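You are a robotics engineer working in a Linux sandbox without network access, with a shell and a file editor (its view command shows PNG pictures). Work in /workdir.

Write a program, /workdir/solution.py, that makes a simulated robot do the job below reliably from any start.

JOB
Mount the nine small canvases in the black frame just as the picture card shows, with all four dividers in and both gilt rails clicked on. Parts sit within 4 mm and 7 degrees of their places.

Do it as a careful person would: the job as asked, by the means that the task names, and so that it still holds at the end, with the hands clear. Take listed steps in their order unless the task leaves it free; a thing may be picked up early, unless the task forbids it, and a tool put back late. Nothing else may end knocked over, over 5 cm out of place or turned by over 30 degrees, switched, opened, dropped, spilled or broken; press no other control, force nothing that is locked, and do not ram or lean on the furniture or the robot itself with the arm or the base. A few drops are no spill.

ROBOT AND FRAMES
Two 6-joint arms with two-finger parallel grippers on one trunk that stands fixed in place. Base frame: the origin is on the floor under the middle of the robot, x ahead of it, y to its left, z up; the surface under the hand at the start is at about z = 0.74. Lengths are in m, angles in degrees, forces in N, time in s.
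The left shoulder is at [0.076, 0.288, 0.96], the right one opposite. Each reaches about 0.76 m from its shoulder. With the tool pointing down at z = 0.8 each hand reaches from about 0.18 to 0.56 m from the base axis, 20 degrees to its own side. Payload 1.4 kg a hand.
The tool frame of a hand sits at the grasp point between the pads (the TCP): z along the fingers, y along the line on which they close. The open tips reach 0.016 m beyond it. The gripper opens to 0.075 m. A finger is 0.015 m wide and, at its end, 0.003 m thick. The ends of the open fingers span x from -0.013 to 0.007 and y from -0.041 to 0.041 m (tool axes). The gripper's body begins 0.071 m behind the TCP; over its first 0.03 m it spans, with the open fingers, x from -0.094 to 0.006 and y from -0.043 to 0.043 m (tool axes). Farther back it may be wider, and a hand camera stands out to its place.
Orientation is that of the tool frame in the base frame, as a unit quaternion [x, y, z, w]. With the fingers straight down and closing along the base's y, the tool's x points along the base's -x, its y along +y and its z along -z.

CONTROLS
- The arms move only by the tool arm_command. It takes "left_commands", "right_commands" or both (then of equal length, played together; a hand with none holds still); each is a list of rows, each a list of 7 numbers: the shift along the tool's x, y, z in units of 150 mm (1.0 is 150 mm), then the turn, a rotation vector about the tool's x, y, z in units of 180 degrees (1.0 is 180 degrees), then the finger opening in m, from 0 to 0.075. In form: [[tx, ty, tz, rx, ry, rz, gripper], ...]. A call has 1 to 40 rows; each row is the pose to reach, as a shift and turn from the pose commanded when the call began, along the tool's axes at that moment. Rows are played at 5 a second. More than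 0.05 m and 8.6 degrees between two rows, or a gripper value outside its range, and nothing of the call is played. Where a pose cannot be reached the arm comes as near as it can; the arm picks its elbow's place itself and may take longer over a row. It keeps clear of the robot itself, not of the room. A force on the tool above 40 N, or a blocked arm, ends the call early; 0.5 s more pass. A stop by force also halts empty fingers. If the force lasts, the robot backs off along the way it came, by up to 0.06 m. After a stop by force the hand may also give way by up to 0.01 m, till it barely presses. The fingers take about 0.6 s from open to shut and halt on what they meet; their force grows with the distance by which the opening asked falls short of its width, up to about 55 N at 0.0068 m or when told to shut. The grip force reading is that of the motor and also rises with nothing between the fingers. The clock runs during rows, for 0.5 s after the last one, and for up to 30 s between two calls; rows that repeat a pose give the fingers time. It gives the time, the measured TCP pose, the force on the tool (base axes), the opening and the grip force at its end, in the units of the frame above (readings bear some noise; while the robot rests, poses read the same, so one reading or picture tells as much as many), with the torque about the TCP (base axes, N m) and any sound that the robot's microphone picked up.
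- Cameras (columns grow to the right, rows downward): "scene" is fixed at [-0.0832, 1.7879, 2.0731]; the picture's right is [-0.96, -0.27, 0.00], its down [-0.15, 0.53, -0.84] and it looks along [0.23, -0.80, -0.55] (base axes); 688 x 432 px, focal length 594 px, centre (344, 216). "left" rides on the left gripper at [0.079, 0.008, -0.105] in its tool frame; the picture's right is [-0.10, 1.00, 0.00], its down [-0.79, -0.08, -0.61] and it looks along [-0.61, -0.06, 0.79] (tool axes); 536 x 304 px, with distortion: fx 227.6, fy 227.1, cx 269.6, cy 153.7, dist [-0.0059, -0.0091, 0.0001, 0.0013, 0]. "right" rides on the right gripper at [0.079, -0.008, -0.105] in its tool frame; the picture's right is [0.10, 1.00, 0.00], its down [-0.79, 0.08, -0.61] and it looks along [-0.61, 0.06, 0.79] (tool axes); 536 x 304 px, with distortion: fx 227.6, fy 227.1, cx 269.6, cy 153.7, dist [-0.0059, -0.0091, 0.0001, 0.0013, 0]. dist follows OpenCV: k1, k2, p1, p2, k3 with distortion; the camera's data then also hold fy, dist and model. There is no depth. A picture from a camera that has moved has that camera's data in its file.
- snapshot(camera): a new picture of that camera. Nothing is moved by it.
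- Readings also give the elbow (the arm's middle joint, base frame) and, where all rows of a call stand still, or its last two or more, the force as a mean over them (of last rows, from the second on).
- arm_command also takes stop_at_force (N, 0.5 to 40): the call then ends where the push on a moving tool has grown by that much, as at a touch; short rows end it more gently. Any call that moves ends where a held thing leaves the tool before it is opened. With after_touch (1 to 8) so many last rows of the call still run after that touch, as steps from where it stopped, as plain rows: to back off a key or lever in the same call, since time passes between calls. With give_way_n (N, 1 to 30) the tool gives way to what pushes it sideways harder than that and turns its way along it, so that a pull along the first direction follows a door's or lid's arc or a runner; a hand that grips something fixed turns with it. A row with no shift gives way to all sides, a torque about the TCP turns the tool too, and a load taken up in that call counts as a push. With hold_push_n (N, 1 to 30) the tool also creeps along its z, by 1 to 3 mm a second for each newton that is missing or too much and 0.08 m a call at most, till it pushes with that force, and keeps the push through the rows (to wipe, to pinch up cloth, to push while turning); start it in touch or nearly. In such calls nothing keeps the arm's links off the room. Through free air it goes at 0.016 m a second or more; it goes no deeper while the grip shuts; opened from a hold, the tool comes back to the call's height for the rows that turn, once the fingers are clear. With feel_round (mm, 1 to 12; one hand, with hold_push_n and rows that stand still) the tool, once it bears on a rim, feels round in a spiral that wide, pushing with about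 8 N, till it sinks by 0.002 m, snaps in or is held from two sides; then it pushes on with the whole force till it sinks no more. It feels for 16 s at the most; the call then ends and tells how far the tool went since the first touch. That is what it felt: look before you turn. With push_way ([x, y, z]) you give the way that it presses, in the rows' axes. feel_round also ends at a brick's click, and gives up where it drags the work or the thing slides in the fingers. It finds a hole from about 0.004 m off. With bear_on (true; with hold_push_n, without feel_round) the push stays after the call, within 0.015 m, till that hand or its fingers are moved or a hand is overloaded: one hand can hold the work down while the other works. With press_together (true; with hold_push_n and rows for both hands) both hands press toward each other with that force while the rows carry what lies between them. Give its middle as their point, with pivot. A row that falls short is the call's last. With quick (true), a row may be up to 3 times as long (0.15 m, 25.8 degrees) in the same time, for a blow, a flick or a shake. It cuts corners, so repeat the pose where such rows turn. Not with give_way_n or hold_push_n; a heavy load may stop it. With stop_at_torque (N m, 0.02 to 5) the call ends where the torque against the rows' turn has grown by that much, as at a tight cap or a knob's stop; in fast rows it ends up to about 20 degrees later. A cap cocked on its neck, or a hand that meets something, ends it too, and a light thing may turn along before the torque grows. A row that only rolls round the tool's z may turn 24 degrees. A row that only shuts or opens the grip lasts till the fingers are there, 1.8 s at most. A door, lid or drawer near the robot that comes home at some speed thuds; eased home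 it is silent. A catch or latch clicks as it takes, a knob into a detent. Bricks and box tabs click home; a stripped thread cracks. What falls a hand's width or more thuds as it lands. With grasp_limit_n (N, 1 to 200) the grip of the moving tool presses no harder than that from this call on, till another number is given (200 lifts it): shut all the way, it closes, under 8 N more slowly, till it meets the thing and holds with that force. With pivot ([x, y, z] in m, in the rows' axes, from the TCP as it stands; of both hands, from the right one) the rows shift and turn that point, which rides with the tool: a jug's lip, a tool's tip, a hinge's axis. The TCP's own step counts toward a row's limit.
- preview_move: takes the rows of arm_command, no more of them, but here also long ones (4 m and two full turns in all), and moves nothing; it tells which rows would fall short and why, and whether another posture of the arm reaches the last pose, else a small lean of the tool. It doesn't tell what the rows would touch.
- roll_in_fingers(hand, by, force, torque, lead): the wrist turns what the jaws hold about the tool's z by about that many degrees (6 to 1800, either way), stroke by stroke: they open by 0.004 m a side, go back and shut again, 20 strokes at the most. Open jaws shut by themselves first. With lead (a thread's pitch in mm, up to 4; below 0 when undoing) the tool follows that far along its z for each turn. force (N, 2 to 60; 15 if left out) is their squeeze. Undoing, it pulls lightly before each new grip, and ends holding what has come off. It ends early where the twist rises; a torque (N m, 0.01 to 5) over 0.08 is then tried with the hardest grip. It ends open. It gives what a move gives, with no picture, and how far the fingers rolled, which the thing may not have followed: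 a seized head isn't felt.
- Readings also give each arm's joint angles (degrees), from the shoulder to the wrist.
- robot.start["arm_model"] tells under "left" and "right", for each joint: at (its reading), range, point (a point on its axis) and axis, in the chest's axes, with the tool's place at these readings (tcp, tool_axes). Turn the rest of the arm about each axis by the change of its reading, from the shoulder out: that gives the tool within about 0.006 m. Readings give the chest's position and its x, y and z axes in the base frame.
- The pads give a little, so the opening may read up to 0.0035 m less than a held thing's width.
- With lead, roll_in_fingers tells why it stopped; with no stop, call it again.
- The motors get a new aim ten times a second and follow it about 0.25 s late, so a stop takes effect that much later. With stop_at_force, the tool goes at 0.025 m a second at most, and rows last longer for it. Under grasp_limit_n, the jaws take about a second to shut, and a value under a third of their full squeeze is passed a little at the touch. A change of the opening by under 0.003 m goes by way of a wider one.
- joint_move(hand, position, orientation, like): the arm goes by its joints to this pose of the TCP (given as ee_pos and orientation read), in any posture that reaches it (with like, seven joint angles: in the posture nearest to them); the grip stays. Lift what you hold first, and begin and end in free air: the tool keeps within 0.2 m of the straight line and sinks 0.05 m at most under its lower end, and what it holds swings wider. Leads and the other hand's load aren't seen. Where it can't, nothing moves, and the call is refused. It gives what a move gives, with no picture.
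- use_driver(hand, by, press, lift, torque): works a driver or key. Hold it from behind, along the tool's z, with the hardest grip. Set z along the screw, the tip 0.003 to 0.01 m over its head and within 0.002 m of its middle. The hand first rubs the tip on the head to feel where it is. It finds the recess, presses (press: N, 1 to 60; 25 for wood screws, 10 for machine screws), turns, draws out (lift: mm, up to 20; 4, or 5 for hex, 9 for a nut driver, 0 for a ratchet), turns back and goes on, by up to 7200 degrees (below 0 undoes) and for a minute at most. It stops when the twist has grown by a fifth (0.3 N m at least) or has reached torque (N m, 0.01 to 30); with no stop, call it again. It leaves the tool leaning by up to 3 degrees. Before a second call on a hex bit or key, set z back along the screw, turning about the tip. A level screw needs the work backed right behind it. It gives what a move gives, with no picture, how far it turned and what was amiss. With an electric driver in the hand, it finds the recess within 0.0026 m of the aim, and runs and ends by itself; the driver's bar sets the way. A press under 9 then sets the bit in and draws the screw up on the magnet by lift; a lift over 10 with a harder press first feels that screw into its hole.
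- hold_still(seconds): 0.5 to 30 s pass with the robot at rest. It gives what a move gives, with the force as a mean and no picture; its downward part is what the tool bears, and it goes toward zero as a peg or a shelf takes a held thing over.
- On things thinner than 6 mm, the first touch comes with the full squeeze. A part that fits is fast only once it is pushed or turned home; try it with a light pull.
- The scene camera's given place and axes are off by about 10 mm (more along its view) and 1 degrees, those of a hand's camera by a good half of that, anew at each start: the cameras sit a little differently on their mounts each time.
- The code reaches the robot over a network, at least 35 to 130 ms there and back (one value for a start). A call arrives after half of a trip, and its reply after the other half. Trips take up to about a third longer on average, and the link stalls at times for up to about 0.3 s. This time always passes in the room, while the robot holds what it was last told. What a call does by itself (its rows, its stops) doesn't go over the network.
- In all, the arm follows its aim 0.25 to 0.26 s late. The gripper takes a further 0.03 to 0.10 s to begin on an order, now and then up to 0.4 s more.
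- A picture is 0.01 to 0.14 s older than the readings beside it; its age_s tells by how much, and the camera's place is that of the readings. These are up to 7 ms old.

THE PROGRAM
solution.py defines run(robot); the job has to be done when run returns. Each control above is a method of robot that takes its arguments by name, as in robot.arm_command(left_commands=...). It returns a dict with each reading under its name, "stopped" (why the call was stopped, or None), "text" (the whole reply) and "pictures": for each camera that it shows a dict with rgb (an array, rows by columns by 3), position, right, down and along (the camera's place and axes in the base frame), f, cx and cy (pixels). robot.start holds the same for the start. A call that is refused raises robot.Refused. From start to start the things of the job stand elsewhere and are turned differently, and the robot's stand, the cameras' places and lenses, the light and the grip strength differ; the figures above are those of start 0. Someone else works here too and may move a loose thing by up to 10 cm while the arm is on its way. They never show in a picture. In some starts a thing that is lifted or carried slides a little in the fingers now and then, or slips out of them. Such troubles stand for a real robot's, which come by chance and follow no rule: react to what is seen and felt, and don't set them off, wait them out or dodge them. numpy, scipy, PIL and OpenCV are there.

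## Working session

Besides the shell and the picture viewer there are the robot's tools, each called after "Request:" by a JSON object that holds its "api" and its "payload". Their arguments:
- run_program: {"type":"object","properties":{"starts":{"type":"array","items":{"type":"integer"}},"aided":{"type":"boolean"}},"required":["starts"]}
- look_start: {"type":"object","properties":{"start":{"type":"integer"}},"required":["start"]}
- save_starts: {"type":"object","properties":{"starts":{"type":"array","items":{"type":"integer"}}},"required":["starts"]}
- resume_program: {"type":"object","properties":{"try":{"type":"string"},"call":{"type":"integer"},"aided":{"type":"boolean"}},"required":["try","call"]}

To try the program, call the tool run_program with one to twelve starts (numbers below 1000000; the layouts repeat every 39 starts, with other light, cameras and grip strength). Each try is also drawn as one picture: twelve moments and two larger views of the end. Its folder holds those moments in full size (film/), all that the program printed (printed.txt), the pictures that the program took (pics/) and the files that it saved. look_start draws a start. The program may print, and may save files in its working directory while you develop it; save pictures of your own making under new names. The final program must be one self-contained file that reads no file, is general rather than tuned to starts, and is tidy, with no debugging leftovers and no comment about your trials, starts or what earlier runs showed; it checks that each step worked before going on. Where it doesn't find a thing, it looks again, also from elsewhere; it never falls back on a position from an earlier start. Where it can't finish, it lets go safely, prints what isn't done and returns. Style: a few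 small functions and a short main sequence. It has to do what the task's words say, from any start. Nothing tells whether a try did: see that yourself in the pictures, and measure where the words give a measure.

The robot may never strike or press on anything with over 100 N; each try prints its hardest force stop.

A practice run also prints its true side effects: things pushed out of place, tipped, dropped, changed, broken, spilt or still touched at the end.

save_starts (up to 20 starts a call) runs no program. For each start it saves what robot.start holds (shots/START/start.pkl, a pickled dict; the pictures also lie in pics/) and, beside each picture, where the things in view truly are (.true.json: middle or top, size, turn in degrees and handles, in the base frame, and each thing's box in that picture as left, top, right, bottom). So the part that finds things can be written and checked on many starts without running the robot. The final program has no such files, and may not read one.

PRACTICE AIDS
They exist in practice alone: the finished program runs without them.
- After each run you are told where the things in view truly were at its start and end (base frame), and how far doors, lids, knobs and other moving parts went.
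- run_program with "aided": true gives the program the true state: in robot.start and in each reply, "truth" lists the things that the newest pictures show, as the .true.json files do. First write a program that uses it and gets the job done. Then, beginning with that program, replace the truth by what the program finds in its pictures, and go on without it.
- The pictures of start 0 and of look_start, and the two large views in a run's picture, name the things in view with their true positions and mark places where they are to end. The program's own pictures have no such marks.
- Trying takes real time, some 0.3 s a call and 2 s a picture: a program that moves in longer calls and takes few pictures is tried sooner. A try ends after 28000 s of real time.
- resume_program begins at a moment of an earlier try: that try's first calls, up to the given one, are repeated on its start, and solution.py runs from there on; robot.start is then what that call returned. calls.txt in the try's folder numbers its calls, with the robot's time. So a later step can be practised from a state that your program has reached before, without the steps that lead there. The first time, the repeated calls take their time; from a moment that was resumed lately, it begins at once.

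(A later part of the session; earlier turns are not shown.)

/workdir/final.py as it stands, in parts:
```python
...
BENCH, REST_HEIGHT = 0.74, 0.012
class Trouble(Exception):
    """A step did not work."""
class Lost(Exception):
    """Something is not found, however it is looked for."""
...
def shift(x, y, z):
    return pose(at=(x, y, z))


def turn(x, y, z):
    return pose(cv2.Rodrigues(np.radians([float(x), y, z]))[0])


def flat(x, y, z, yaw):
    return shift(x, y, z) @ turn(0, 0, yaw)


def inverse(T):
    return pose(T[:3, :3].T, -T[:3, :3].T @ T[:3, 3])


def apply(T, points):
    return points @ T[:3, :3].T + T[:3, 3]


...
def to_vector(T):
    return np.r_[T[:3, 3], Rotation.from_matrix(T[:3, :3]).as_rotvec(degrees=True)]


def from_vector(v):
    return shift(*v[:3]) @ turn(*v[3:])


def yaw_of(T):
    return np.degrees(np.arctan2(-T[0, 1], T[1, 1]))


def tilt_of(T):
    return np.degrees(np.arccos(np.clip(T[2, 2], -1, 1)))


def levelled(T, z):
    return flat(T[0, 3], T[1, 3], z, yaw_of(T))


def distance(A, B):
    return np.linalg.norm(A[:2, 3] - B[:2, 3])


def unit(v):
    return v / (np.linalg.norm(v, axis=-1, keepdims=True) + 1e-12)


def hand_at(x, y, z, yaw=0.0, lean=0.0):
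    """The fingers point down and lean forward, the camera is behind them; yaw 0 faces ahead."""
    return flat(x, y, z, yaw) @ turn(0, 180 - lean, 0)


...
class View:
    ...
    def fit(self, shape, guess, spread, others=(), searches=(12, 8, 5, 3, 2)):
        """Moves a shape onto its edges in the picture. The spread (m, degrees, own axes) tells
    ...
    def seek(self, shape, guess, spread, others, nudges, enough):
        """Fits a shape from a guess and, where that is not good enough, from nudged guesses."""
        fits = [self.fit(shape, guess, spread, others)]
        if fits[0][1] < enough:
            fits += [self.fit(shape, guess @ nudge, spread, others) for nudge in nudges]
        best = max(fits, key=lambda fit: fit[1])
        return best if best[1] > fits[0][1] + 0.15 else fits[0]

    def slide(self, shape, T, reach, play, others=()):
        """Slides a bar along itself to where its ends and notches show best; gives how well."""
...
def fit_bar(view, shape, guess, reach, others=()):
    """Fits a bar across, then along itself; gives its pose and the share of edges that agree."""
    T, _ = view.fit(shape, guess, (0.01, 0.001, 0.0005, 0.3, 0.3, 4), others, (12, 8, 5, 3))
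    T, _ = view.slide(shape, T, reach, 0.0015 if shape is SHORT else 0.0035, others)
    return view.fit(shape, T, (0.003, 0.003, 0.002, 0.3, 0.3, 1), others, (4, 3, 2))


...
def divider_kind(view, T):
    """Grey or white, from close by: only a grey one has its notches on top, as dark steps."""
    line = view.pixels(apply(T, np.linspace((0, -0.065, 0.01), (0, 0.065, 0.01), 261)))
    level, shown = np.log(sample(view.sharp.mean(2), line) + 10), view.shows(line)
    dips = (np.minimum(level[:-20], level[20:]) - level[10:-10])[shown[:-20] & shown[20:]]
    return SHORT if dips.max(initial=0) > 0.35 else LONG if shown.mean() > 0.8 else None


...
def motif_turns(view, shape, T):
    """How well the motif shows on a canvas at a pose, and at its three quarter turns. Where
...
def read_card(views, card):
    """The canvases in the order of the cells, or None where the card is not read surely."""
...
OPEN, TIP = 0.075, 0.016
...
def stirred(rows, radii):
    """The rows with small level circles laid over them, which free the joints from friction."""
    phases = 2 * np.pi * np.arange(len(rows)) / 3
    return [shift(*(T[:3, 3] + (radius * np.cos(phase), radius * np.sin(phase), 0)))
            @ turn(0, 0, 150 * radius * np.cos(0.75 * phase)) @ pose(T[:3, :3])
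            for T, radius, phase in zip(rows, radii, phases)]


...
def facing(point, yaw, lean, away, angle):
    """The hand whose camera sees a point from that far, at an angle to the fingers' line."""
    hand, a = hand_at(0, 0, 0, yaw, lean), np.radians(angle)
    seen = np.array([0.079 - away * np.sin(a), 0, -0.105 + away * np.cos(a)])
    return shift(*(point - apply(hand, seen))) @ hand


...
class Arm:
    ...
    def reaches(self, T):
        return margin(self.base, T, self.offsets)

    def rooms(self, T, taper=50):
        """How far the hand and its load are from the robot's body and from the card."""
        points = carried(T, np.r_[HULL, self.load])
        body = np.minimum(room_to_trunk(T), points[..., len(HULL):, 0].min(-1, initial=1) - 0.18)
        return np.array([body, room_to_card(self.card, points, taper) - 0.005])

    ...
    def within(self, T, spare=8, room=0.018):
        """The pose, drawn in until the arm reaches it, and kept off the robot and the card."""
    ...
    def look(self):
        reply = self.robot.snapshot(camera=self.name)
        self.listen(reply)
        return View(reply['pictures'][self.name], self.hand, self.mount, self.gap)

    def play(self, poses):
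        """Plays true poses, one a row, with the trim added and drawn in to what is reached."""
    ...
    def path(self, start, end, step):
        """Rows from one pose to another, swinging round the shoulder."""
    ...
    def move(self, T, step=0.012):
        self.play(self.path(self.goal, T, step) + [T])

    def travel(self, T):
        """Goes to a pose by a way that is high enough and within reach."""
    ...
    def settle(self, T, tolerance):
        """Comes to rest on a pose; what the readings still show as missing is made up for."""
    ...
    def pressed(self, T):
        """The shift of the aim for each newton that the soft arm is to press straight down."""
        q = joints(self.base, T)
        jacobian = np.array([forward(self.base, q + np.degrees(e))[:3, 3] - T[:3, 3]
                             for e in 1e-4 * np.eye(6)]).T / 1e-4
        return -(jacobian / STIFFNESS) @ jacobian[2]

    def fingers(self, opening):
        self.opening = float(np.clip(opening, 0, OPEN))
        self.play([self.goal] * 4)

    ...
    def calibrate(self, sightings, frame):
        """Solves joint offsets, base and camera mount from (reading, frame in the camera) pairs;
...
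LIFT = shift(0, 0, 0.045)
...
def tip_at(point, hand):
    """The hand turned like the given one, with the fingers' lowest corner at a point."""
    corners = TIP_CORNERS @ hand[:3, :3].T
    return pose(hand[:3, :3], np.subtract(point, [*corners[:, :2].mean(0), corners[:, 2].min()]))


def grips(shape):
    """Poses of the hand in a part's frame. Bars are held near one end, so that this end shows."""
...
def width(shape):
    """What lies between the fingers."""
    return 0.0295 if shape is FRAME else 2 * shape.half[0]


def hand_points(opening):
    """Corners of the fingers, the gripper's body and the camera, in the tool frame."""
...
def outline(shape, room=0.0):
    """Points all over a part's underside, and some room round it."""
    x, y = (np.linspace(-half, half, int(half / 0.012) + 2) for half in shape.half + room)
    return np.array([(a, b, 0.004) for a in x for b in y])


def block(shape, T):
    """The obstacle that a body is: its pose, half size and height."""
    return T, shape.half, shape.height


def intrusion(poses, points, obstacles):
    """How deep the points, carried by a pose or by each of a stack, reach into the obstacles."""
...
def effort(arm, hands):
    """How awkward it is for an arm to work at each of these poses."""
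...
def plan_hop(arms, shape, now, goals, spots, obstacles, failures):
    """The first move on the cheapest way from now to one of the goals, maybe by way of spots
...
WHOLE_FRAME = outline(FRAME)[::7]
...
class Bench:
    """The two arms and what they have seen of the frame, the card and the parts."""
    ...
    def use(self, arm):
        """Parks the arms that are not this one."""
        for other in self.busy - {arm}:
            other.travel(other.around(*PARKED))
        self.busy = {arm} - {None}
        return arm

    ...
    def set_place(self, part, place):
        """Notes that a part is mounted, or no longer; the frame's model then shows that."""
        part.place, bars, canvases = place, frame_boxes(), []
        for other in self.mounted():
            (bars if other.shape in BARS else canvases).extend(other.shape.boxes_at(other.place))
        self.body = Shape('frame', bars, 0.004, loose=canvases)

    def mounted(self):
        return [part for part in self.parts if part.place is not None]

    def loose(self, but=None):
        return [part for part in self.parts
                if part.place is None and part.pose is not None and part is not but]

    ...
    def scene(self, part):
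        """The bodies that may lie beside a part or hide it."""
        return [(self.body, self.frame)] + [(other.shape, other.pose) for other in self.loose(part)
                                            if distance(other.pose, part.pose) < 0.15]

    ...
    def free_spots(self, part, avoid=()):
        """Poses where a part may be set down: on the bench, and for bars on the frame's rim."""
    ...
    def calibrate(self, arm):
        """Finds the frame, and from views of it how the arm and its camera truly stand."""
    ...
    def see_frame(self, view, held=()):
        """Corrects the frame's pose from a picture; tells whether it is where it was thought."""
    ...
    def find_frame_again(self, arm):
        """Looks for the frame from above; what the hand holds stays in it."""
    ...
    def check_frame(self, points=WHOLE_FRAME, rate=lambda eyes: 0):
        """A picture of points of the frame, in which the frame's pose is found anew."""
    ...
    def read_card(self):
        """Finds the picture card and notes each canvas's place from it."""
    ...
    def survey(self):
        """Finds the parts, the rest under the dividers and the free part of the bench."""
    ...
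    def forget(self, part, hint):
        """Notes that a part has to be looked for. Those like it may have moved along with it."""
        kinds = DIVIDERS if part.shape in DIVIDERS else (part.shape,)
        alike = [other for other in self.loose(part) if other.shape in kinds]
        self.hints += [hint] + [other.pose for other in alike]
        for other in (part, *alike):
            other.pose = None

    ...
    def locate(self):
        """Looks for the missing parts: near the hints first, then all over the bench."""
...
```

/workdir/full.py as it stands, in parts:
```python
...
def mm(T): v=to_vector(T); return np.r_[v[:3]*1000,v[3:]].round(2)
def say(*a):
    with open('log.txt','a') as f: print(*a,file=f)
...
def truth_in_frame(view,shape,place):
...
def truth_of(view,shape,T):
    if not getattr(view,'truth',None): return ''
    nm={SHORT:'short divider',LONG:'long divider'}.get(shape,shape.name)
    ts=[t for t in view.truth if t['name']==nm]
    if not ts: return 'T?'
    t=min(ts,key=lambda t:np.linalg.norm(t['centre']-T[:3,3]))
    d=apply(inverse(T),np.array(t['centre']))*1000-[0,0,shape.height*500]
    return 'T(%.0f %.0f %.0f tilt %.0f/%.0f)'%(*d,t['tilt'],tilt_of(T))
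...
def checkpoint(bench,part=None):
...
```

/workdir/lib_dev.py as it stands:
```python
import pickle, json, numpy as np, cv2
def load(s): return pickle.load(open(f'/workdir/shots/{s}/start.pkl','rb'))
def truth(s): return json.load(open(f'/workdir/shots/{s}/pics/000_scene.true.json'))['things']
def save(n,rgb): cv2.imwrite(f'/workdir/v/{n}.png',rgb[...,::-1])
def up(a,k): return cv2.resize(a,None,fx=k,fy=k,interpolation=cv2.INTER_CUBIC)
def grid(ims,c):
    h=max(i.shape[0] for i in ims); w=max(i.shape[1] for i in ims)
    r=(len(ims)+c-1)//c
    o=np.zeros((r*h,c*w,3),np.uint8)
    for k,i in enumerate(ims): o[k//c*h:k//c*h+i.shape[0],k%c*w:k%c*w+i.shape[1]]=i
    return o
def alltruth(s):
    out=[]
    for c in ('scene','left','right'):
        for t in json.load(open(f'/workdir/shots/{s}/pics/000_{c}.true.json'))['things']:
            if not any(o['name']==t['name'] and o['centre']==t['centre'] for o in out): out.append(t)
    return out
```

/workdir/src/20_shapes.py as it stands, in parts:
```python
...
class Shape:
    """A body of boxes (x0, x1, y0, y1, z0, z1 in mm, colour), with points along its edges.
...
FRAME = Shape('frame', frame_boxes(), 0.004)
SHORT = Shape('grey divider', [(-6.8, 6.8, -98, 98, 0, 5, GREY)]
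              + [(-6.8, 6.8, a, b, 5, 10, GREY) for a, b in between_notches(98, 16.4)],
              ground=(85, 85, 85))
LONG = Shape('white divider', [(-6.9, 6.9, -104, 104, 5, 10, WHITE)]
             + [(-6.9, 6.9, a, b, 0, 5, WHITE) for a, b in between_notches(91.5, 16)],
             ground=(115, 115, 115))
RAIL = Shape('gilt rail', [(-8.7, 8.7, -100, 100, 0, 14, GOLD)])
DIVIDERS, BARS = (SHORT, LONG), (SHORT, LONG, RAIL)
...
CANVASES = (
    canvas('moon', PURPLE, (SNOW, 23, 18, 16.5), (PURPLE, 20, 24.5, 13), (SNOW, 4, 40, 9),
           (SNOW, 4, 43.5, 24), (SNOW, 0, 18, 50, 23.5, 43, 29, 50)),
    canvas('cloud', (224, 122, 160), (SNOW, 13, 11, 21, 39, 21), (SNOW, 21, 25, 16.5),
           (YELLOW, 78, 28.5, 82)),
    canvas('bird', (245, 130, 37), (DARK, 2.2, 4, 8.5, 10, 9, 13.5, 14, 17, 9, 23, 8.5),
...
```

```bash
cd /workdir && cat > src/60_job.py <<'E'


# ---------------------------------------------------------------- taking and setting down

class Hold:
    """A part in a hand. Facing turns its axes so that x points the way that the hand faces."""

    def __init__(self, arm, part, grip):
        self.arm, self.part, self.shape = arm, part, part.shape
        self.facing = turn(0, 0, 90 * round(yaw_of(grip) / 90))
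        self.in_hand = inverse(grip)

    @property
    def pose(self):
        return self.arm.hand @ self.in_hand

    @property
    def gripped(self):
        return abs(self.arm.gap - width(self.shape) + 0.001) < 0.0035

    def hand_for(self, T):
        return T @ inverse(self.in_hand)

    def between(self, A, B):
        """Shift and turn from one pose of the part to another, in the axes that the hand faces."""
        return to_vector(inverse(A @ self.facing) @ B @ self.facing)

    def spread(self, along, across, up, roll, pitch, yaw):
        if abs(self.facing[0, 0]) < 0.5:
            return across, along, up, pitch, roll, yaw
        return along, across, up, roll, pitch, yaw

    def see(self, view, others):
        """Corrects how the part lies in the fingers from a picture."""
        shape = self.shape
        if not self.gripped:
            raise Trouble(f'the {shape.name} is not in the fingers')
        if shape in BARS:
            spread = self.spread(0.002, 0.001, 0.0003, 0.3, 0.3, 1)
            seen, quality = view.fit(shape, self.pose, spread, others, (8, 5, 3, 2, 2))
            slid, ends = view.slide(shape, seen, 0.012, 0, others)
            if ends > view.slide(shape, seen, 0.0015, 0, others)[1] + 0.15:
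                say('    slid %.2f' % ends, mm(inverse(seen) @ slid)[1])  # DEV
                seen, quality = view.fit(shape, slid, spread, others, (4, 3, 2, 2))
        else:
            spread = self.spread(0.002, 0.001, 0.001, 0.5, 1.5, 1)
            nudges = [shift(*x * self.facing[:3, 0]) for x in (-0.016, -0.008, 0.008, 0.016)]
            seen, quality = view.seek(shape, self.pose, spread, others, nudges, 0.4)
        say('    held %.2f' % quality, mm(inverse(self.pose @ self.facing) @ seen @ self.facing), truth_of(view, self.shape, seen @ self.facing), 'n', view.n)  # DEV
        if quality > 0.4:
            self.in_hand = inverse(view.hand) @ seen
        self.arm.load = apply(self.in_hand, outline(shape))

    def level(self):
        """Takes the part to have turned level between the pads, as it does when pressed down."""
        hand = self.arm.hand
        about = levelled(hand, hand[2, 3] - 0.012)
        pitch = to_vector(inverse(about) @ self.pose @ self.facing)[4]
        self.in_hand = inverse(hand) @ about @ turn(0, -pitch, 0) @ inverse(about) @ self.pose


def release(bench):
    """Opens the fingers a little and lifts them off the part."""
    hold, bench.hold = bench.hold, None
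    arm, hold.arm.load = hold.arm, np.zeros((0, 3))
    if hold.part.pose is not None:
        hold.part.pose = hold.pose
    arm.fingers(max(width(hold.shape), arm.gap) + 0.006)
    say('    opened', bench.sounds[-2:]) if hold.shape is RAIL else 0  # DEV
    arm.move(LIFT @ arm.goal)


def see_loose(bench, view, part):
    """Corrects a loose part's pose from close by; one that is not there becomes a missing one."""
    shape, scene, trusted, part.just_found = part.shape, bench.scene(part), part.just_found, False
    if shape in BARS:
        seen, quality = fit_bar(view, shape, part.pose, 0.004 if part.askew else 0.015, scene)
        if not part.askew:
            quality = min(quality, 0.25 + view.slide(shape, seen, 0.003, 0.0015, scene)[1])
    else:
        steps, spread = np.linspace(-0.02, 0.02, 5), (0.01, 0.01, 0.005, 0.5, 0.5, 4)
        nudges = [shift(x, y, 0) for x in steps for y in steps]
        seen, quality = view.seek(shape, part.pose, spread, scene, nudges, 0.7)
        motifs = motif_turns(view, shape, seen) + [0.25, 0, 0, 0]
        seen, quality = seen @ turn(0, 0, 90 * motifs.argmax()), min(quality, 0.15 + motifs.max())
    say('    loose %.2f' % quality, mm(inverse(part.pose) @ seen), 'ends %.2f' % view.slide(part.shape, seen, 0.003, 0.0015, bench.scene(part))[1] if part.shape in BARS else motifs, truth_of(view, part.shape, seen), 'n', view.n)  # DEV
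    clear = shape in DIVIDERS and quality > 0.5 and not part.askew
    kind = divider_kind(view, seen) if clear else shape
    others = [other for other in bench.loose(part) if other.shape is kind and kind is not shape]
    if others:
        say('  WRONG KIND')  # DEV
        bench.forget(part, part.pose)
        others[0].pose, others[0].askew = seen, False
    elif quality > 0.45:
        part.pose = seen
    elif not trusted:
        bench.forget(part, part.pose)
    return part.pose is not None


def close_in(bench, hold, grip):
    """Lowers the open fingers round a part by sight."""
    arm, part, spread = hold.arm, hold.part, (0.003, 0.003, 0.002, 0.3, 0.3, 2)
    for _ in range(2):
        arm.settle(levelled(part.pose, part.pose[2, 3]) @ grip, 0.0015)
        view = arm.look()
        seen, quality = view.fit(part.shape, part.pose, spread, bench.scene(part), (6, 4, 2, 2))
        part.pose = seen if quality > 0.4 else part.pose
        miss = hold.between(hold.pose, part.pose)
        say('    at %.2f' % quality, mm(from_vector(miss)), truth_of(view, part.shape, part.pose), 'n', view.n)  # DEV
        if np.abs(miss[:3]).max() < 0.003:
            return
    if miss[2] < -0.005:
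        raise Trouble(f'the fingers do not get round the {part.shape.name}')


def opening_for(bench, part, hand):
    """The widest opening at which the fingers get round a part without meeting its neighbours."""
    openings = width(part.shape) + np.array([0.018, 0.012, 0.007])
    depths = [intrusion(hand, hand_points(opening), bench.obstacles(part)) for opening in openings]
    return openings[np.argmin(np.maximum(depths, -0.003))]


def pick(bench, arm, part, grip):
    """Takes a part and lifts it; tells whether it lay where it was thought."""
    TAG[0] = 'pick ' + part.shape.name  # DEV
    deeper = min(0.004 + 0.004 * part.misses, 0.014) if part.askew else 0.0015 * (part.misses > 0)
    planned, grip = part.pose, shift(0, 0, -deeper) @ grip
    opening = opening_for(bench, part, planned @ grip)
    bench.use(arm).opening = OPEN if part.shape in DIVIDERS else opening
    arm.travel(LIFT @ planned @ grip)
    if (not see_loose(bench, arm.look(), part) or distance(part.pose, planned) > 0.015
            or np.abs(part.pose - planned)[:2, :2].max() > 0.15):
        return False
    if part.shape in DIVIDERS:
        arm.fingers(opening)
    hold = Hold(arm, part, grip)
    if part.askew:
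        hand = levelled(part.pose, part.pose[2, 3]) @ grip
        arm.settle(shift(0, 0, 0.016 + deeper) @ hand, 0.0015)
        arm.move(hand, 0.004)
    else:
        close_in(bench, hold, grip)
    kept = from_vector(hold.between(hold.pose, part.pose) * [1, 0, 1, 0, 1, 0])
    hold.in_hand, bench.hold = inverse(grip) @ hold.facing @ kept @ inverse(hold.facing), hold
    arm.fingers(0)
    say('    gap %.1f' % (arm.gap * 1000))  # DEV
    if not hold.gripped:
        part.misses += 1
        raise Trouble(f'the fingers missed the {part.shape.name}')
    arm.move(LIFT @ arm.goal)
    hold.see(arm.look(), bench.scene(part))
    return True


def line_up(bench, place, tolerance):
    """Brings the held part to a pose in the frame by sight; tells whether the frame was there."""
    hold, arm = bench.hold, bench.hold.arm
    for _ in range(4):
        view = arm.look()
        if not bench.see_frame(view, [(hold.shape, hold.pose)]):
            return False
        hold.see(view, [(bench.body, bench.frame)])
        miss = to_vector(inverse(bench.frame @ place) @ hold.pose)
        say('   line up', _, mm(from_vector(miss)))  # DEV
        at_ends = abs(np.radians(miss[5])) * hold.shape.half[1]
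        if max(np.hypot(*miss[:2]), at_ends) < tolerance and abs(miss[2]) < 0.002:
            break
        arm.settle(hold.hand_for(bench.frame @ place), 0.6 * tolerance)
    return True


def best_spot(bench):
    """The free spot on the bench that the held part is most easily set down on."""
    hold = bench.hold
    spots = np.array([T for T in bench.free_spots(hold.part) if T[2, 3] < BENCH + 0.008])
    ways = np.linalg.norm(spots[:, :3, 3] - hold.pose[:3, 3], axis=1)
    return spots[np.argmin(effort(hold.arm, hold.hand_for(spots)) + 5 * ways)]


def set_down(bench, spot):
    """Sets the held part down on the bench or the frame's rim."""
    hold, arm, part = bench.hold, bench.hold.arm, bench.hold.part
    TAG[0] = 'set down ' + hold.shape.name  # DEV
    arm.travel(hold.hand_for(LIFT @ spot))
    if spot[2, 3] > BENCH + 0.008:
        place = inverse(bench.frame) @ spot
        if not line_up(bench, shift(0, 0, 0.008) @ place, 0.002):
            bench.find_frame_again(arm)
            set_down(bench, best_spot(bench))
            return
        spot = bench.frame @ place
    else:
        arm.settle(hold.hand_for(shift(0, 0, 0.008) @ spot), 0.003)
    down = hold.hand_for(spot)
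    press = shift(*arm.pressed(down))
    rows = arm.path(arm.goal, press @ press @ down, 0.002)
    arm.play(stirred(rows, [0.003] * len(rows)) + [press @ down] * 2)
    say('   set down', mm(inverse(spot) @ hold.pose))  # DEV
    too_high = hold.pose[2, 3] > spot[2, 3] + 0.008
    release(bench)
    part.pose, part.askew, part.misses = levelled(part.pose, spot[2, 3]), False, 0
    if too_high:
        bench.fixed.append((levelled(spot, BENCH), np.array([0.01, 0.01]), 0.005))
        bench.forget(part, spot)


def let_go(bench):
    """After trouble: sets down what is still held and lifts the empty hand. A part that was in
    the fingers has to be looked for."""
    hold = bench.hold
    if hold and hold.gripped:
        with contextlib.suppress(Trouble, Lost):
            hold.arm.move(hold.arm.within(LIFT @ hold.arm.goal))
            set_down(bench, best_spot(bench))
    if bench.hold:
        bench.forget(hold.part, hold.pose)
        with contextlib.suppress(Trouble):
            release(bench)
    for arm in bench.busy:
        with contextlib.suppress(Trouble):
            arm.move(arm.within(shift(0, 0, max(BENCH + 0.1 - arm.hand[2, 3], 0)) @ arm.hand))


# ---------------------------------------------------------------- bringing things within reach

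def hook_pose(bench, arm, part):
    """The shut fingers over a canvas's far edge, or on its top where they get no farther, as
    steeply as the arm's reach allows; and the pull that brings the canvas nearer."""
    out = unit((part.pose[:3, 3] - arm.base) * [1, 1, 0])
    beyond = part.shape.half[0] / np.abs(out @ part.pose[:3, :2]).max() + 0.009
    tip = part.pose[:3, 3] + beyond * out + (0, 0, part.shape.height - 0.003)
    bearing = np.degrees(np.arctan2(out[1], out[0]))
    choices = np.array(list(itertools.product(range(-20, 21, 10), range(30, 70, 3), (95, -95),
                                              (0, 0.003, 0.006, 0.03, 0.036, 0.042, 0.05))))
    hands = np.array([tip_at(tip - short * out,
                             hand_at(0, 0, 0, bearing + yaw, lean) @ turn(0, 0, roll))
                      for yaw, lean, roll, short in choices])
    obstacles, spare = bench.obstacles(part) + [(flat(0, 0, BENCH, 0), 9, 0.01)], arm.reaches(hands)
    cost = (np.maximum(9 - spare, 0) + 200 * (spare < 3.5) + np.abs(choices) @ (0.1, 0.05, 0, 1500)
            + 100 * (intrusion(hands, hand_points(0)[-12:], obstacles) > 0)
            + 500 * np.maximum(0.01 - arm.rooms(hands)[1], 0))
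    say('   fetch', mm(part.pose), cost.min(), choices[cost.argmin()], arm.reaches(hands[cost.argmin()]), arm.rooms(hands[cost.argmin()]))  # DEV
    return hands[cost.argmin()], shift(*-0.05 * out)


def fetch(bench, part):
    """Draws a canvas that is too far to grasp a little nearer."""
    TAG[0] = 'fetch ' + part.shape.name  # DEV
    arm = bench.use(min(bench.arms, key=lambda arm: np.linalg.norm(part.pose[:3, 3] - arm.base)))
    arm.opening, planned = 0, part.pose
    arm.travel(arm.within(LIFT @ hook_pose(bench, arm, part)[0], 4))
    if not see_loose(bench, arm.look(), part) or distance(part.pose, planned) > 0.025:
        return
    hand, pull = hook_pose(bench, arm, part)
    arm.settle(shift(0, 0, 0.012) @ hand, 0.003)
    on_top = distance(hand @ shift(0, 0, TIP), part.pose) < 0.02
    down = shift(*(3 if on_top else 1.5) * arm.pressed(pull @ hand)) @ hand
    arm.play(arm.path(arm.goal, down, 0.006) + [down] * 2 + arm.path(down, pull @ down, 0.005))
    arm.move(LIFT @ pull @ hand)
    part.pose = pull @ part.pose


def way_for_frame(bench):
    """The way that the frame is best slid along, or None, and the parts that lie in that way."""
    frame, ideal, points = bench.frame, max(0.38, bench.edge + 0.11), outline(FRAME)

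    def awkward(T):
        ahead = T[0, 3] - ideal
        return (ahead / (0.025 if ahead < 0 else 0.04)) ** 2 + abs(T[1, 3] + 0.01) / 0.1

    options = [(awkward(frame) - 1, None, [])]
    for x, y in itertools.product((-0.02, -0.01, 0, 0.02, 0.05), np.arange(-0.06, 0.061, 0.02)):
        way = np.array([shift(share * (ideal + x - frame[0, 3]), share * y, 0) @ frame
                        for share in np.linspace(0.3, 1, 5)])
        blocking = [part for part in bench.loose() if part.pose[2, 3] < BENCH + 0.007
                    and intrusion(way, points, [block(part.shape, part.pose)]).max() > -0.008]
        if intrusion(way, points, bench.fixed).max() < -0.008:
            options.append((awkward(way[-1]) + 0.7 * len(blocking), way, blocking))
    return min(options, key=lambda option: option[0])[1:]


def slide_frame(bench, target):
    """Grips the frame's rim and slides the frame to a target."""
    TAG[0] = 'draw frame'  # DEV
    planned, opening = bench.frame, width(FRAME) + 0.014
    cost, arm, grip, _, _ = plan_hop(bench.arms, FRAME, planned, [target], [], bench.obstacles(),
                                     bench.slides - 1)
    say('   slide %.1f' % cost, arm.name, mm(grip))  # DEV
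    if cost == np.inf:
        return
    bench.use(arm).opening = opening
    arm.travel(LIFT @ planned @ grip)
    if bench.see_frame(arm.look()) and distance(bench.frame, planned) < 0.02:
        arm.settle(levelled(bench.frame, bench.frame[2, 3]) @ grip, 0.002)
        arm.fingers(0)
        in_hand, way = inverse(arm.hand) @ bench.frame, (target - planned)[:3, 3]
        try:
            arm.play([shift(*share * way) @ arm.goal for share in (*np.linspace(0, 1, 25), 1, 1)])
        finally:
            arm.fingers(opening)
            bench.frame = levelled(arm.hand @ in_hand, BENCH)
            arm.move(LIFT @ arm.goal)
    if not bench.see_frame(arm.look()):
        bench.find_frame_again(arm)


# ---------------------------------------------------------------- mounting and checking

# A stroke is a list of (rows, across, height over the rim, roll, pitch, push, stir, sweep) in mm,
# degrees and N. A divider dips one lower edge into its slots and is led against their walls.
DIVIDER_STROKE = (
    (0, -2, 5, 10, 0, 0, 3, 0), (6, -2, -1, 10, 1.2, 0.5, 3, 0), (7, -2, -2, 10, 1.8, 1.5, 2, 3.5),
    (7, -2, -3, 10, 0.8, 2, 2, 3.5), (12, 5, -5, 10, 1.8, 2, 2, 3.5), (9, 2, -8, 2, 3.5, 2.5, 3, 3),
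    (6, 0, -10, 0, 4.5, 3, 3, 0), (3, 0, -10, 0, 4.5, 2, 0, 0))
CANVAS_STROKE = (
    (0, 0, 4, 0, 0, 0, 3, 0), (9, 0, -3, 0, 0, 0, 4, 0), (9, 0, -10, 0, 0, 1.5, 5, 0),
    (3, 0, -10, 0, 0, 1, 0, 0))
RAIL_STROKE = (
    (0, 0, 4, 0, 0, 0, 3, 0), (9, 0, -2, 0, 0.7, 0, 4, 0), (12, 0, -7, 0, 1.5, 1.5, 5, 2),
    (9, 0, -7, 0, 2, 8, 4, 0), (3, 0, -7, 0, 2, 8, 0, 0), (3, 0, -7, 0, 2, 1, 0, 0))
# For each shape: the height of the rim, the height under which the part has gone in, the stroke.
STROKES = {SHORT: (0.01, 0.009, DIVIDER_STROKE), LONG: (0.005, 0.0045, DIVIDER_STROKE),
           RAIL: (0.007, 0.0032, RAIL_STROKE),
           **dict.fromkeys(CANVASES, (0.01, 0.0045, CANVAS_STROKE))}


def stroke(bench, place):
    """The held part's way into its place, in the frame's axes, with each row's push and stir."""
    hold, shape = bench.hold, bench.hold.shape
    rim, _, keys = STROKES[shape]
    rows = np.concatenate([np.linspace(a[1:], b[1:], b[0] + 1)[:-1]
                           for a, b in zip(keys, keys[1:])])
    wall = np.sign(apply(inverse(bench.frame @ place @ hold.facing), hold.arm.base)[1])
    pivot = shift(inverse(hold.in_hand @ hold.facing)[0, 3], wall * shape.half[0],
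                  0.005 * (shape is LONG))
    way = [place @ hold.facing
           @ shift(sweep / 1000 * np.sin(k * 0.9), wall * across / 1000, max(rim + up / 1000, 0))
           @ pivot @ turn(-wall * roll, pitch, 0) @ inverse(pivot) @ inverse(hold.facing)
           for k, (across, up, roll, pitch, _, _, sweep) in enumerate(rows)]
    return way, rows[:, 4], rows[:, 5] / 1000


def jog(hold, seat):
    """Shoves a divider to and fro between loose fingers, so that a raised end drops in."""
    arm = hold.arm
    arm.goal, arm.trim = arm.hand, np.zeros(6)
    arm.fingers(width(hold.shape) + 0.0016)
    rows = [hold.hand_for(seat @ shift(x, 0, 0.003))
            for x in 0.0055 * np.sin(np.linspace(0, 2 * np.pi, 34))]
    arm.play(stirred(rows, [0.002] * len(rows)))


def insert(bench, place):
    """Lines the held part up with its place and works it in; tells whether it went down."""
    hold, arm, clicks = bench.hold, bench.hold.arm, bench.clicks
    TAG[0] = 'insert ' + hold.shape.name  # DEV
    rim, entered, _ = STROKES[hold.shape]
    way, pushes, stirs = stroke(bench, place)
    arm.travel(hold.hand_for(LIFT @ bench.frame @ place))
    for attempt in range(3):
        if attempt:
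            arm.move(hold.hand_for(shift(0, 0, 0.006) @ bench.frame @ way[0]))
        if not line_up(bench, way[0], 0.0007):
            arm.move(LIFT @ arm.goal)
            bench.find_frame_again(arm)
            return False
        give = arm.pressed(arm.hand)
        hands = [shift(*push * give) @ hold.hand_for(bench.frame @ T)
                 for T, push in zip(way, pushes)]
        arm.play(stirred(hands, stirs * (1 + attempt / 2)))
        hold.level()
        view = arm.look()
        bench.see_frame(view, [(hold.shape, hold.pose)])
        height = hold.between(bench.frame @ place, hold.pose)[2]
        say('   stroke', attempt, mm(from_vector(hold.between(bench.frame @ place, hold.pose))), bench.sounds, truth_in_frame(view, hold.shape, place), 'n', view.n)  # DEV
        if hold.shape in DIVIDERS and 0.2 * rim < height < entered:
            jog(hold, bench.frame @ place)
        if height < entered or bench.clicks > clicks:
            return True
        if hold.shape is RAIL:
            hold.in_hand = hold.in_hand @ shift(0, 0, np.clip(rim - height, -0.004, 0.002))
    arm.move(LIFT @ arm.goal)
    return False


def press_home(bench, place, clicks):
    """Presses on a rail with the shut fingers until that many rails are clicked on."""
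    TAG[0] = 'press'  # DEV
    for push in (8, 14):
        if bench.clicks >= clicks:
            return
        seat = bench.frame @ place
        arm, grip = min(itertools.product(bench.arms, grips(RAIL)), key=lambda choice:
                        effort(choice[0], seat @ choice[1]) - (choice[0] in bench.busy))
        bench.use(arm).opening = 0
        arm.travel(LIFT @ seat @ grip)
        if not bench.see_frame(arm.look(), [(RAIL, seat)]):
            bench.find_frame_again(arm)
            continue
        top = shift(0, 0, 0.008) @ bench.frame @ place @ grip
        arm.settle(shift(0, 0, 0.008) @ top, 0.002)
        forces = np.r_[np.linspace(0, push, 12), [push] * 4, np.linspace(push, 0, 4)]
        rows = [shift(*force * arm.pressed(top)) @ top for force in forces]
        arm.play(stirred(rows, [0.002] * len(rows)))
        say('   pressed', push, bench.sounds, mm(inverse(top) @ arm.hand))  # DEV
        arm.move(LIFT @ top)


def side_views(bench, place, points):
    """Two pictures of a place in the frame from either side, each with the frame's pose in it."""
    views = []
    for side in (1, -1):
        view = bench.check_frame(apply(place, points), lambda eyes: 4 * np.abs(
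            unit(eyes) @ (bench.frame @ place)[:3, 0] - 0.5 * side))
        views.append((view, bench.frame))
    return views


def sits(bench, shape, place, views):
    """Whether a part sits in its place. An end that lies too high shows off to either side."""
    ends = np.array([(0, y, shape.height) for y in (-shape.half[1], shape.half[1])])
    offsets, slopes, qualities, motifs = [], [], [], []
    for view, frame in views:
        seat, spread = frame @ place, (0.004, 0.003, 0.0001, 0.05, 0.05, 3)
        seen, quality = view.fit(shape, seat, spread, [(bench.body, frame)], (8, 5, 3, 2))
        points = apply(inverse(seat) @ seen, ends)
        rays = apply(inverse(seat), view.camera[:3, 3]) - points
        offsets.append(points - ends)
        slopes.append(rays / rays[:, 2:])
        qualities.append(quality)
        motifs.append(motif_turns(view, shape, seen) if shape in CANVASES else np.eye(4)[0])
    apart, parallax = (slopes[0] - slopes[1])[:, 0], (offsets[1] - offsets[0])[:, 0]
    heights = parallax * apart / (apart ** 2 + 0.05)
    off, motifs = np.mean(offsets, 0) + np.mean(slopes, 0) * heights[:, None], np.max(motifs, 0)
    say('   sits', shape.name, np.ravel(qualities), motifs, 'apart %.2f' % apart.mean(), 'off', np.ravel(off * 1000).round(1), truth_in_frame(view, shape, place), 'n', view.n)  # DEV
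    return (min(qualities) > 0.3 and np.mean(qualities) > 0.53
            and motifs[0] > max(0.15, *motifs[1:]) and heights.max() < 0.003
            and np.abs(off[:, 0]).max() < 0.0033 and abs(off[:, 1].mean()) < 0.0038)


def confirm(bench, part, place, clicked):
    """Looks whether a part sits in its place, and notes it as mounted or as lying askew."""
    TAG[0] = 'check ' + part.shape.name  # DEV
    bench.set_place(part, place)
    try:
        views = side_views(bench, place, outline(part.shape, 0.015))
    finally:
        bench.set_place(part, None)
    if sits(bench, part.shape, place, views) or clicked:
        bench.set_place(part, place)
    else:
        part.pose = bench.frame @ shift(0, 0, 0.002) @ place
        part.askew, part.failures = True, part.failures + 1


def mount(bench, place):
    """Puts the held part in its place and checks it; one that does not go in is set aside."""
    part, clicks = bench.hold.part, bench.clicks
    if insert(bench, place):
        release(bench)
        if part.shape is RAIL:
            press_home(bench, place, clicks + 1)
        confirm(bench, part, place, bench.clicks > clicks)
    else:
        part.failures += 1
        set_down(bench, best_spot(bench))


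def inspect(bench):
    """Presses home a rail that has come off its pins, and looks once more at the canvases and
    rails; those that do not sit count as loose again."""
    for place in bench.places[RAIL]:
        press_home(bench, place, 2)
    TAG[0] = 'inspect'  # DEV
    views = side_views(bench, pose(), WHOLE_FRAME)
    for part in bench.parts:
        if part.shape not in DIVIDERS:
            place = part.place
            bench.set_place(part, None)
            if sits(bench, part.shape, place, views):
                bench.set_place(part, place)
            else:
                confirm(bench, part, place, part.shape is RAIL and bench.clicks == 2)


# ---------------------------------------------------------------- the job

def open_places(bench, part):
    """The places in the frame that are open for a part."""
    taken = [other.place for other in bench.mounted() if other.shape is part.shape]
    yaws = (0, 180) if part.shape in BARS else (0,)
    return [place @ turn(0, 0, yaw) for place in bench.places[part.shape] for yaw in yaws
            if all(distance(place, other) > 0.01 for other in taken)]


def plan(bench, part, goals, spots):
    obstacles = bench.obstacles(part)
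    if part.pose[2, 3] < BENCH + 0.004:
        obstacles.append(block(FRAME, bench.frame))
    return plan_hop(bench.arms, part.shape, part.pose, goals, spots, obstacles, part.failures)


def advance(bench, part, clear_of=()):
    """Moves a part once: into its place, or to where it lies flat, can be taken better or is
    clear of the frame's way."""
    checkpoint(bench, part)  # DEV
    bench.current, part.moves = part, part.moves + 1
    if part.moves > 24:
        raise Lost(f'a {part.shape.name} does not go into its place')
    spots, places = bench.free_spots(part, clear_of), open_places(bench, part)
    aside = part.askew or len(clear_of)
    goals, stops = (spots, []) if aside else ([bench.frame @ place for place in places], spots)
    cost, arm, grip, target, final = plan(bench, part, goals, stops)
    say('%.0f' % max(a.reply['time_s'] for a in bench.arms), 'PLAN', part.shape.name, '%.1f' % cost, arm.name, 'side %.0f lean %.0f' % (yaw_of(grip), 180 - tilt_of(grip)), mm(part.pose)[[0, 1, 2, 5]].round(), mm(target)[[0, 1, 2, 5]].round(), final and not aside, 'askew' * bool(part.askew))  # DEV
    if cost > 16 and part.shape in CANVASES and part.pose[0, 3] > 0.46 and not aside:
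        fetch(bench, part)
    elif cost == np.inf:
        raise Lost(f'no way is found to move a {part.shape.name}')
    elif pick(bench, arm, part, grip):
        if aside or not final:
            set_down(bench, target)
        else:
            mount(bench, min(places, key=lambda T: np.abs(bench.frame @ T - target).sum()))


def next_part(bench):
    """What lies askew; then grey dividers, white ones, the canvases from near to far, rails."""
    def rank(part):
        return (not part.askew, {SHORT: 0, LONG: 1, RAIL: 3}.get(part.shape, 2),
                part is not bench.current, np.linalg.norm(part.pose[:3, 3] - bench.right.base))
    return min(bench.loose(), key=rank)


def next_step(bench):
    """Moves a part, or the frame: till it holds a canvas, it is kept where both arms work well."""
    part, way, blocking = next_part(bench), None, []
    no_canvas = all(other.shape in BARS for other in bench.mounted())
    if no_canvas and bench.slides < 8 and not part.askew:
        way, blocking = way_for_frame(bench)
    if way is None:
        advance(bench, part)
    elif blocking:
        say('CLEAR', mm(bench.frame), mm(way[-1]), [part.shape.name for part in blocking])  # DEV
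        advance(bench, min(blocking, key=lambda part: part.pose[1, 3]), way)
    else:
        say('DRAW', mm(bench.frame), mm(way[-1]))  # DEV
        bench.current, bench.slides = None, bench.slides + 1
        slide_frame(bench, way[-1])


def prepare(bench):
    for arm in bench.arms:
        bench.calibrate(arm)
    bench.read_card()
    bench.survey()


def assemble(bench):
    for _ in range(200):
        try:
            bench.locate()
            if not bench.loose():
                inspect(bench)
            if not bench.loose():
                return
            next_step(bench)
        except Trouble as trouble:
            print('A step is taken again:', trouble)
            say('  TROUBLE', trouble)  # DEV
            if bench.current:
                bench.current.failures += 1
            let_go(bench)


def tell(bench):
    left_out = [part.shape.name for part in bench.parts if part.place is None]
    if left_out or bench.clicks < 2:
        print(f"Not mounted: {', '.join(left_out) or 'none'}. Rails clicked on: {bench.clicks}.")
    else:
        print('All parts are mounted, and both rails are clicked on.')


def run(robot):
    bench = Bench(robot)
    try:
        prepare(bench)
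        assemble(bench)
    except (Trouble, Lost, robot.Refused) as reason:
        print('Stopped:', reason)
        let_go(bench)
    with contextlib.suppress(Trouble):
        bench.use(None)
    tell(bench)
E
python3 build.py; awk 'length>100{print FILENAME": "FNR": "length}' final.py; python3 -m pyflakes final.py 2>&1 | head; which pycodestyle flake8 pylint ruff; diff <(python3 - <<'E'
import re
print(re.sub(r'\s+',' ',open('/workdir/src_038/20_shapes.py').read()).count('Shape('))
E
) <(echo 7)
```

```text
1998 lines; longest 100 over 100: 0
python3.13: No module named pyflakes
1c1
< 6
---
> 7which: no pycodestyle in (/usr/local/sbin:/usr/local/bin:/usr/sbin:/usr/bin:/sbin:/bin)
which: no flake8 in (/usr/local/sbin:/usr/local/bin:/usr/sbin:/usr/bin:/sbin:/bin)
which: no pylint in (/usr/local/sbin:/usr/local/bin:/usr/sbin:/usr/bin:/sbin:/bin)
which: no ruff in (/usr/local/sbin:/usr/local/bin:/usr/sbin:/usr/bin:/sbin:/bin)
```

```bash
cd /workdir && cat > lint.py <<'E'
import ast,builtins,symtable,re,collections
s=open('final.py').read(); ns={}; exec(compile(s,'final','exec'),ns)
def walk(t):
    for x in t.get_symbols():
        if x.is_global() and x.is_referenced() and x.get_name() not in ns and not hasattr(builtins,x.get_name()): print('undefined',x.get_name(),t.get_name())
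        if t.get_type()!='module' and str(t.get_type()).endswith('FUNCTION') or t.get_type()=='function':
            if x.is_local() and not x.is_referenced() and not x.get_name().startswith(('_','.')) and not any(x.get_name() in [y.get_name() for y in c.get_symbols() if y.is_free()] for c in t.get_children()): print('unused local',x.get_name(),t.get_name())
    for c in t.get_children(): walk(c)
walk(symtable.symtable(s,'f','exec'))
words=collections.Counter(re.findall(r'\w+',s))
for n in ast.walk(ast.parse(s)):
    if isinstance(n,(ast.FunctionDef,ast.ClassDef)) and words[n.name]<2: print('unused def',n.name)
    if isinstance(n,ast.Attribute) and isinstance(n.ctx,ast.Store) and words[n.attr]<2: print('unused attr',n.attr)
    if isinstance(n,ast.FunctionDef) and n.end_lineno-n.lineno>27: print('long',n.name,n.end_lineno-n.lineno)
for k in ns:
    if not k.startswith('__') and words[k]<2: print('unused global',k)
E
python3 lint.py; grep -n "tilt_of" final.py; python3 t34.py 0 3 6 30; cat t41.py | head -40
```

```text
undefined a top
undefined b top
undefined k top
undefined shape top
undefined T top
undefined box top
undefined row top
undefined column top
undefined x top
undefined y top
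undefined d top
undefined side top
undefined z top
undefined choice top
unused local T boxes_at
unused local image find_edges
unused local line find_edges
unused local along find_edges
unused local pixel edges
unused local marks find_card
unused local ys best
unused local views read_card
unused local card read_card
unused local patch find_glare
unused local q pressed
unused local moved errors
unused local point grips
unused local opening hand_points
unused local y outline
unused local but loose
unused local eyes lambda
unused local station read_card
unused local T lambda
unused local wanted adopt
unused local arm genexpr
unused local kinds forget
unused local arms locate
unused local kind see_loose
unused local bench opening_for
unused local hand opening_for
unused local tip hook_pose
unused local bearing hook_pose
unused local x way_for_frame
unused local y way_for_frame
unused local way slide_frame
unused local rim stroke
unused local pivot stroke
unused local seat jog
unused local give insert
unused local taken open_places
unused local yaws open_places
unused def tilt_of
long insert 28
unused def run
long fit 28
unused global tilt_of
unused global run
73:def tilt_of(T):
0 F 0.46 -0.03 -89 >0.38,-0.03 c0 L0 L0 L0 L0 R10 R0 R0R0 R0 R0 R10L10 R20 R40L0 L0 L16  17 0.7
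3 F 0.54 -0.14 -90 >0.40,-0.14 c0 L8 L0L0R8 L8 L0R0 R10 R0 R0 R10 R10 R30R0 fR30R0 fR30 fR40R0 L0 L0R8  22 1.6
6 F 0.48 -0.05 171 clr0 clr3 >0.38,-0.01 c0 L0 L0 L0 L0 R10 R0 R0 R0 R0R0 R13 R20 R20R20 L20 L16 L24  17 2.9
30 F 0.58 -0.09 2 clr0 >0.40,-0.09 c0 L8 L8 L8 L16 R0R10 R0 R0 R0 R10R10 R10 R30 R40L0 R40R0 L8 L16R8  20 1.6
# offline survey replay with rest template
exec(open('dev.py').read())
import sys
say=lambda *a:0
def fake(d,V):
    b=Bench.__new__(Bench); b.parts=[Part(s) for s in (*DIVIDERS,*DIVIDERS, *CANVASES, RAIL, RAIL)]
    card=find_card([mkview(m) for m in V if m['tag']=='card']); b.card=card; b.left=type('A',(),dict(card=card))
    b.frame=flat(5,5,BENCH,0); b.fixed=[(card @ shift(0.056, 0.018, 0), np.array([0.21, 0.098]), 0.265)]
    return b
NM={SHORT:'short divider',LONG:'long divider'}
for d in sorted(sum([glob.glob('runs/'+a) for a in sys.argv[1:]],[])):
    V=views(d); b=fake(d,V); S=[m for m in V if m['tag']=='survey']; t0=time.process_time()
    VS=[(m,mkview(m)) for m in S]
    found=sorted((s for m,v in VS for s in b.detect(v,BARS if m['arm']=='left' else CANVASES)),key=lambda s:-s.quality)
    ts=[t for m in S for t in m['truth'] or []]
    def err(s,T):
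        c=[t for t in ts if t['name']==NM.get(s,s.name)]
        return min([np.linalg.norm(t['centre'][:2]-T[:2,3]) for t in c]+[9])*1000
    out=[]
    rest,q=find_rest([v for m,v in VS if m['arm']=='left'],found)
    if q>0.5:
        for part,(_,place) in zip(b.parts,ON_REST): part.pose=rest@place
    left=b.adopt(found)
    for p in b.parts:
        out.append('%.0f%s'%(err(p.shape,p.pose),'/%.0f'%(p.pose[2,3]*1000) if p.shape in DIVIDERS else '')+'A'*bool(p.askew) if p.pose is not None else 'MISS '+p.shape.name+str([('%.2f/%.0f'%(s.quality,err(s.shape,s.pose))) for s in left if s.shape is p.shape][:4]))
    g=find_glare([v for m,v in VS])
    print(d,'rest %.2f'%q,'glare',g.n-1,'%.0fs'%(time.process_time()-t0),' '.join(out),flush=True)
```

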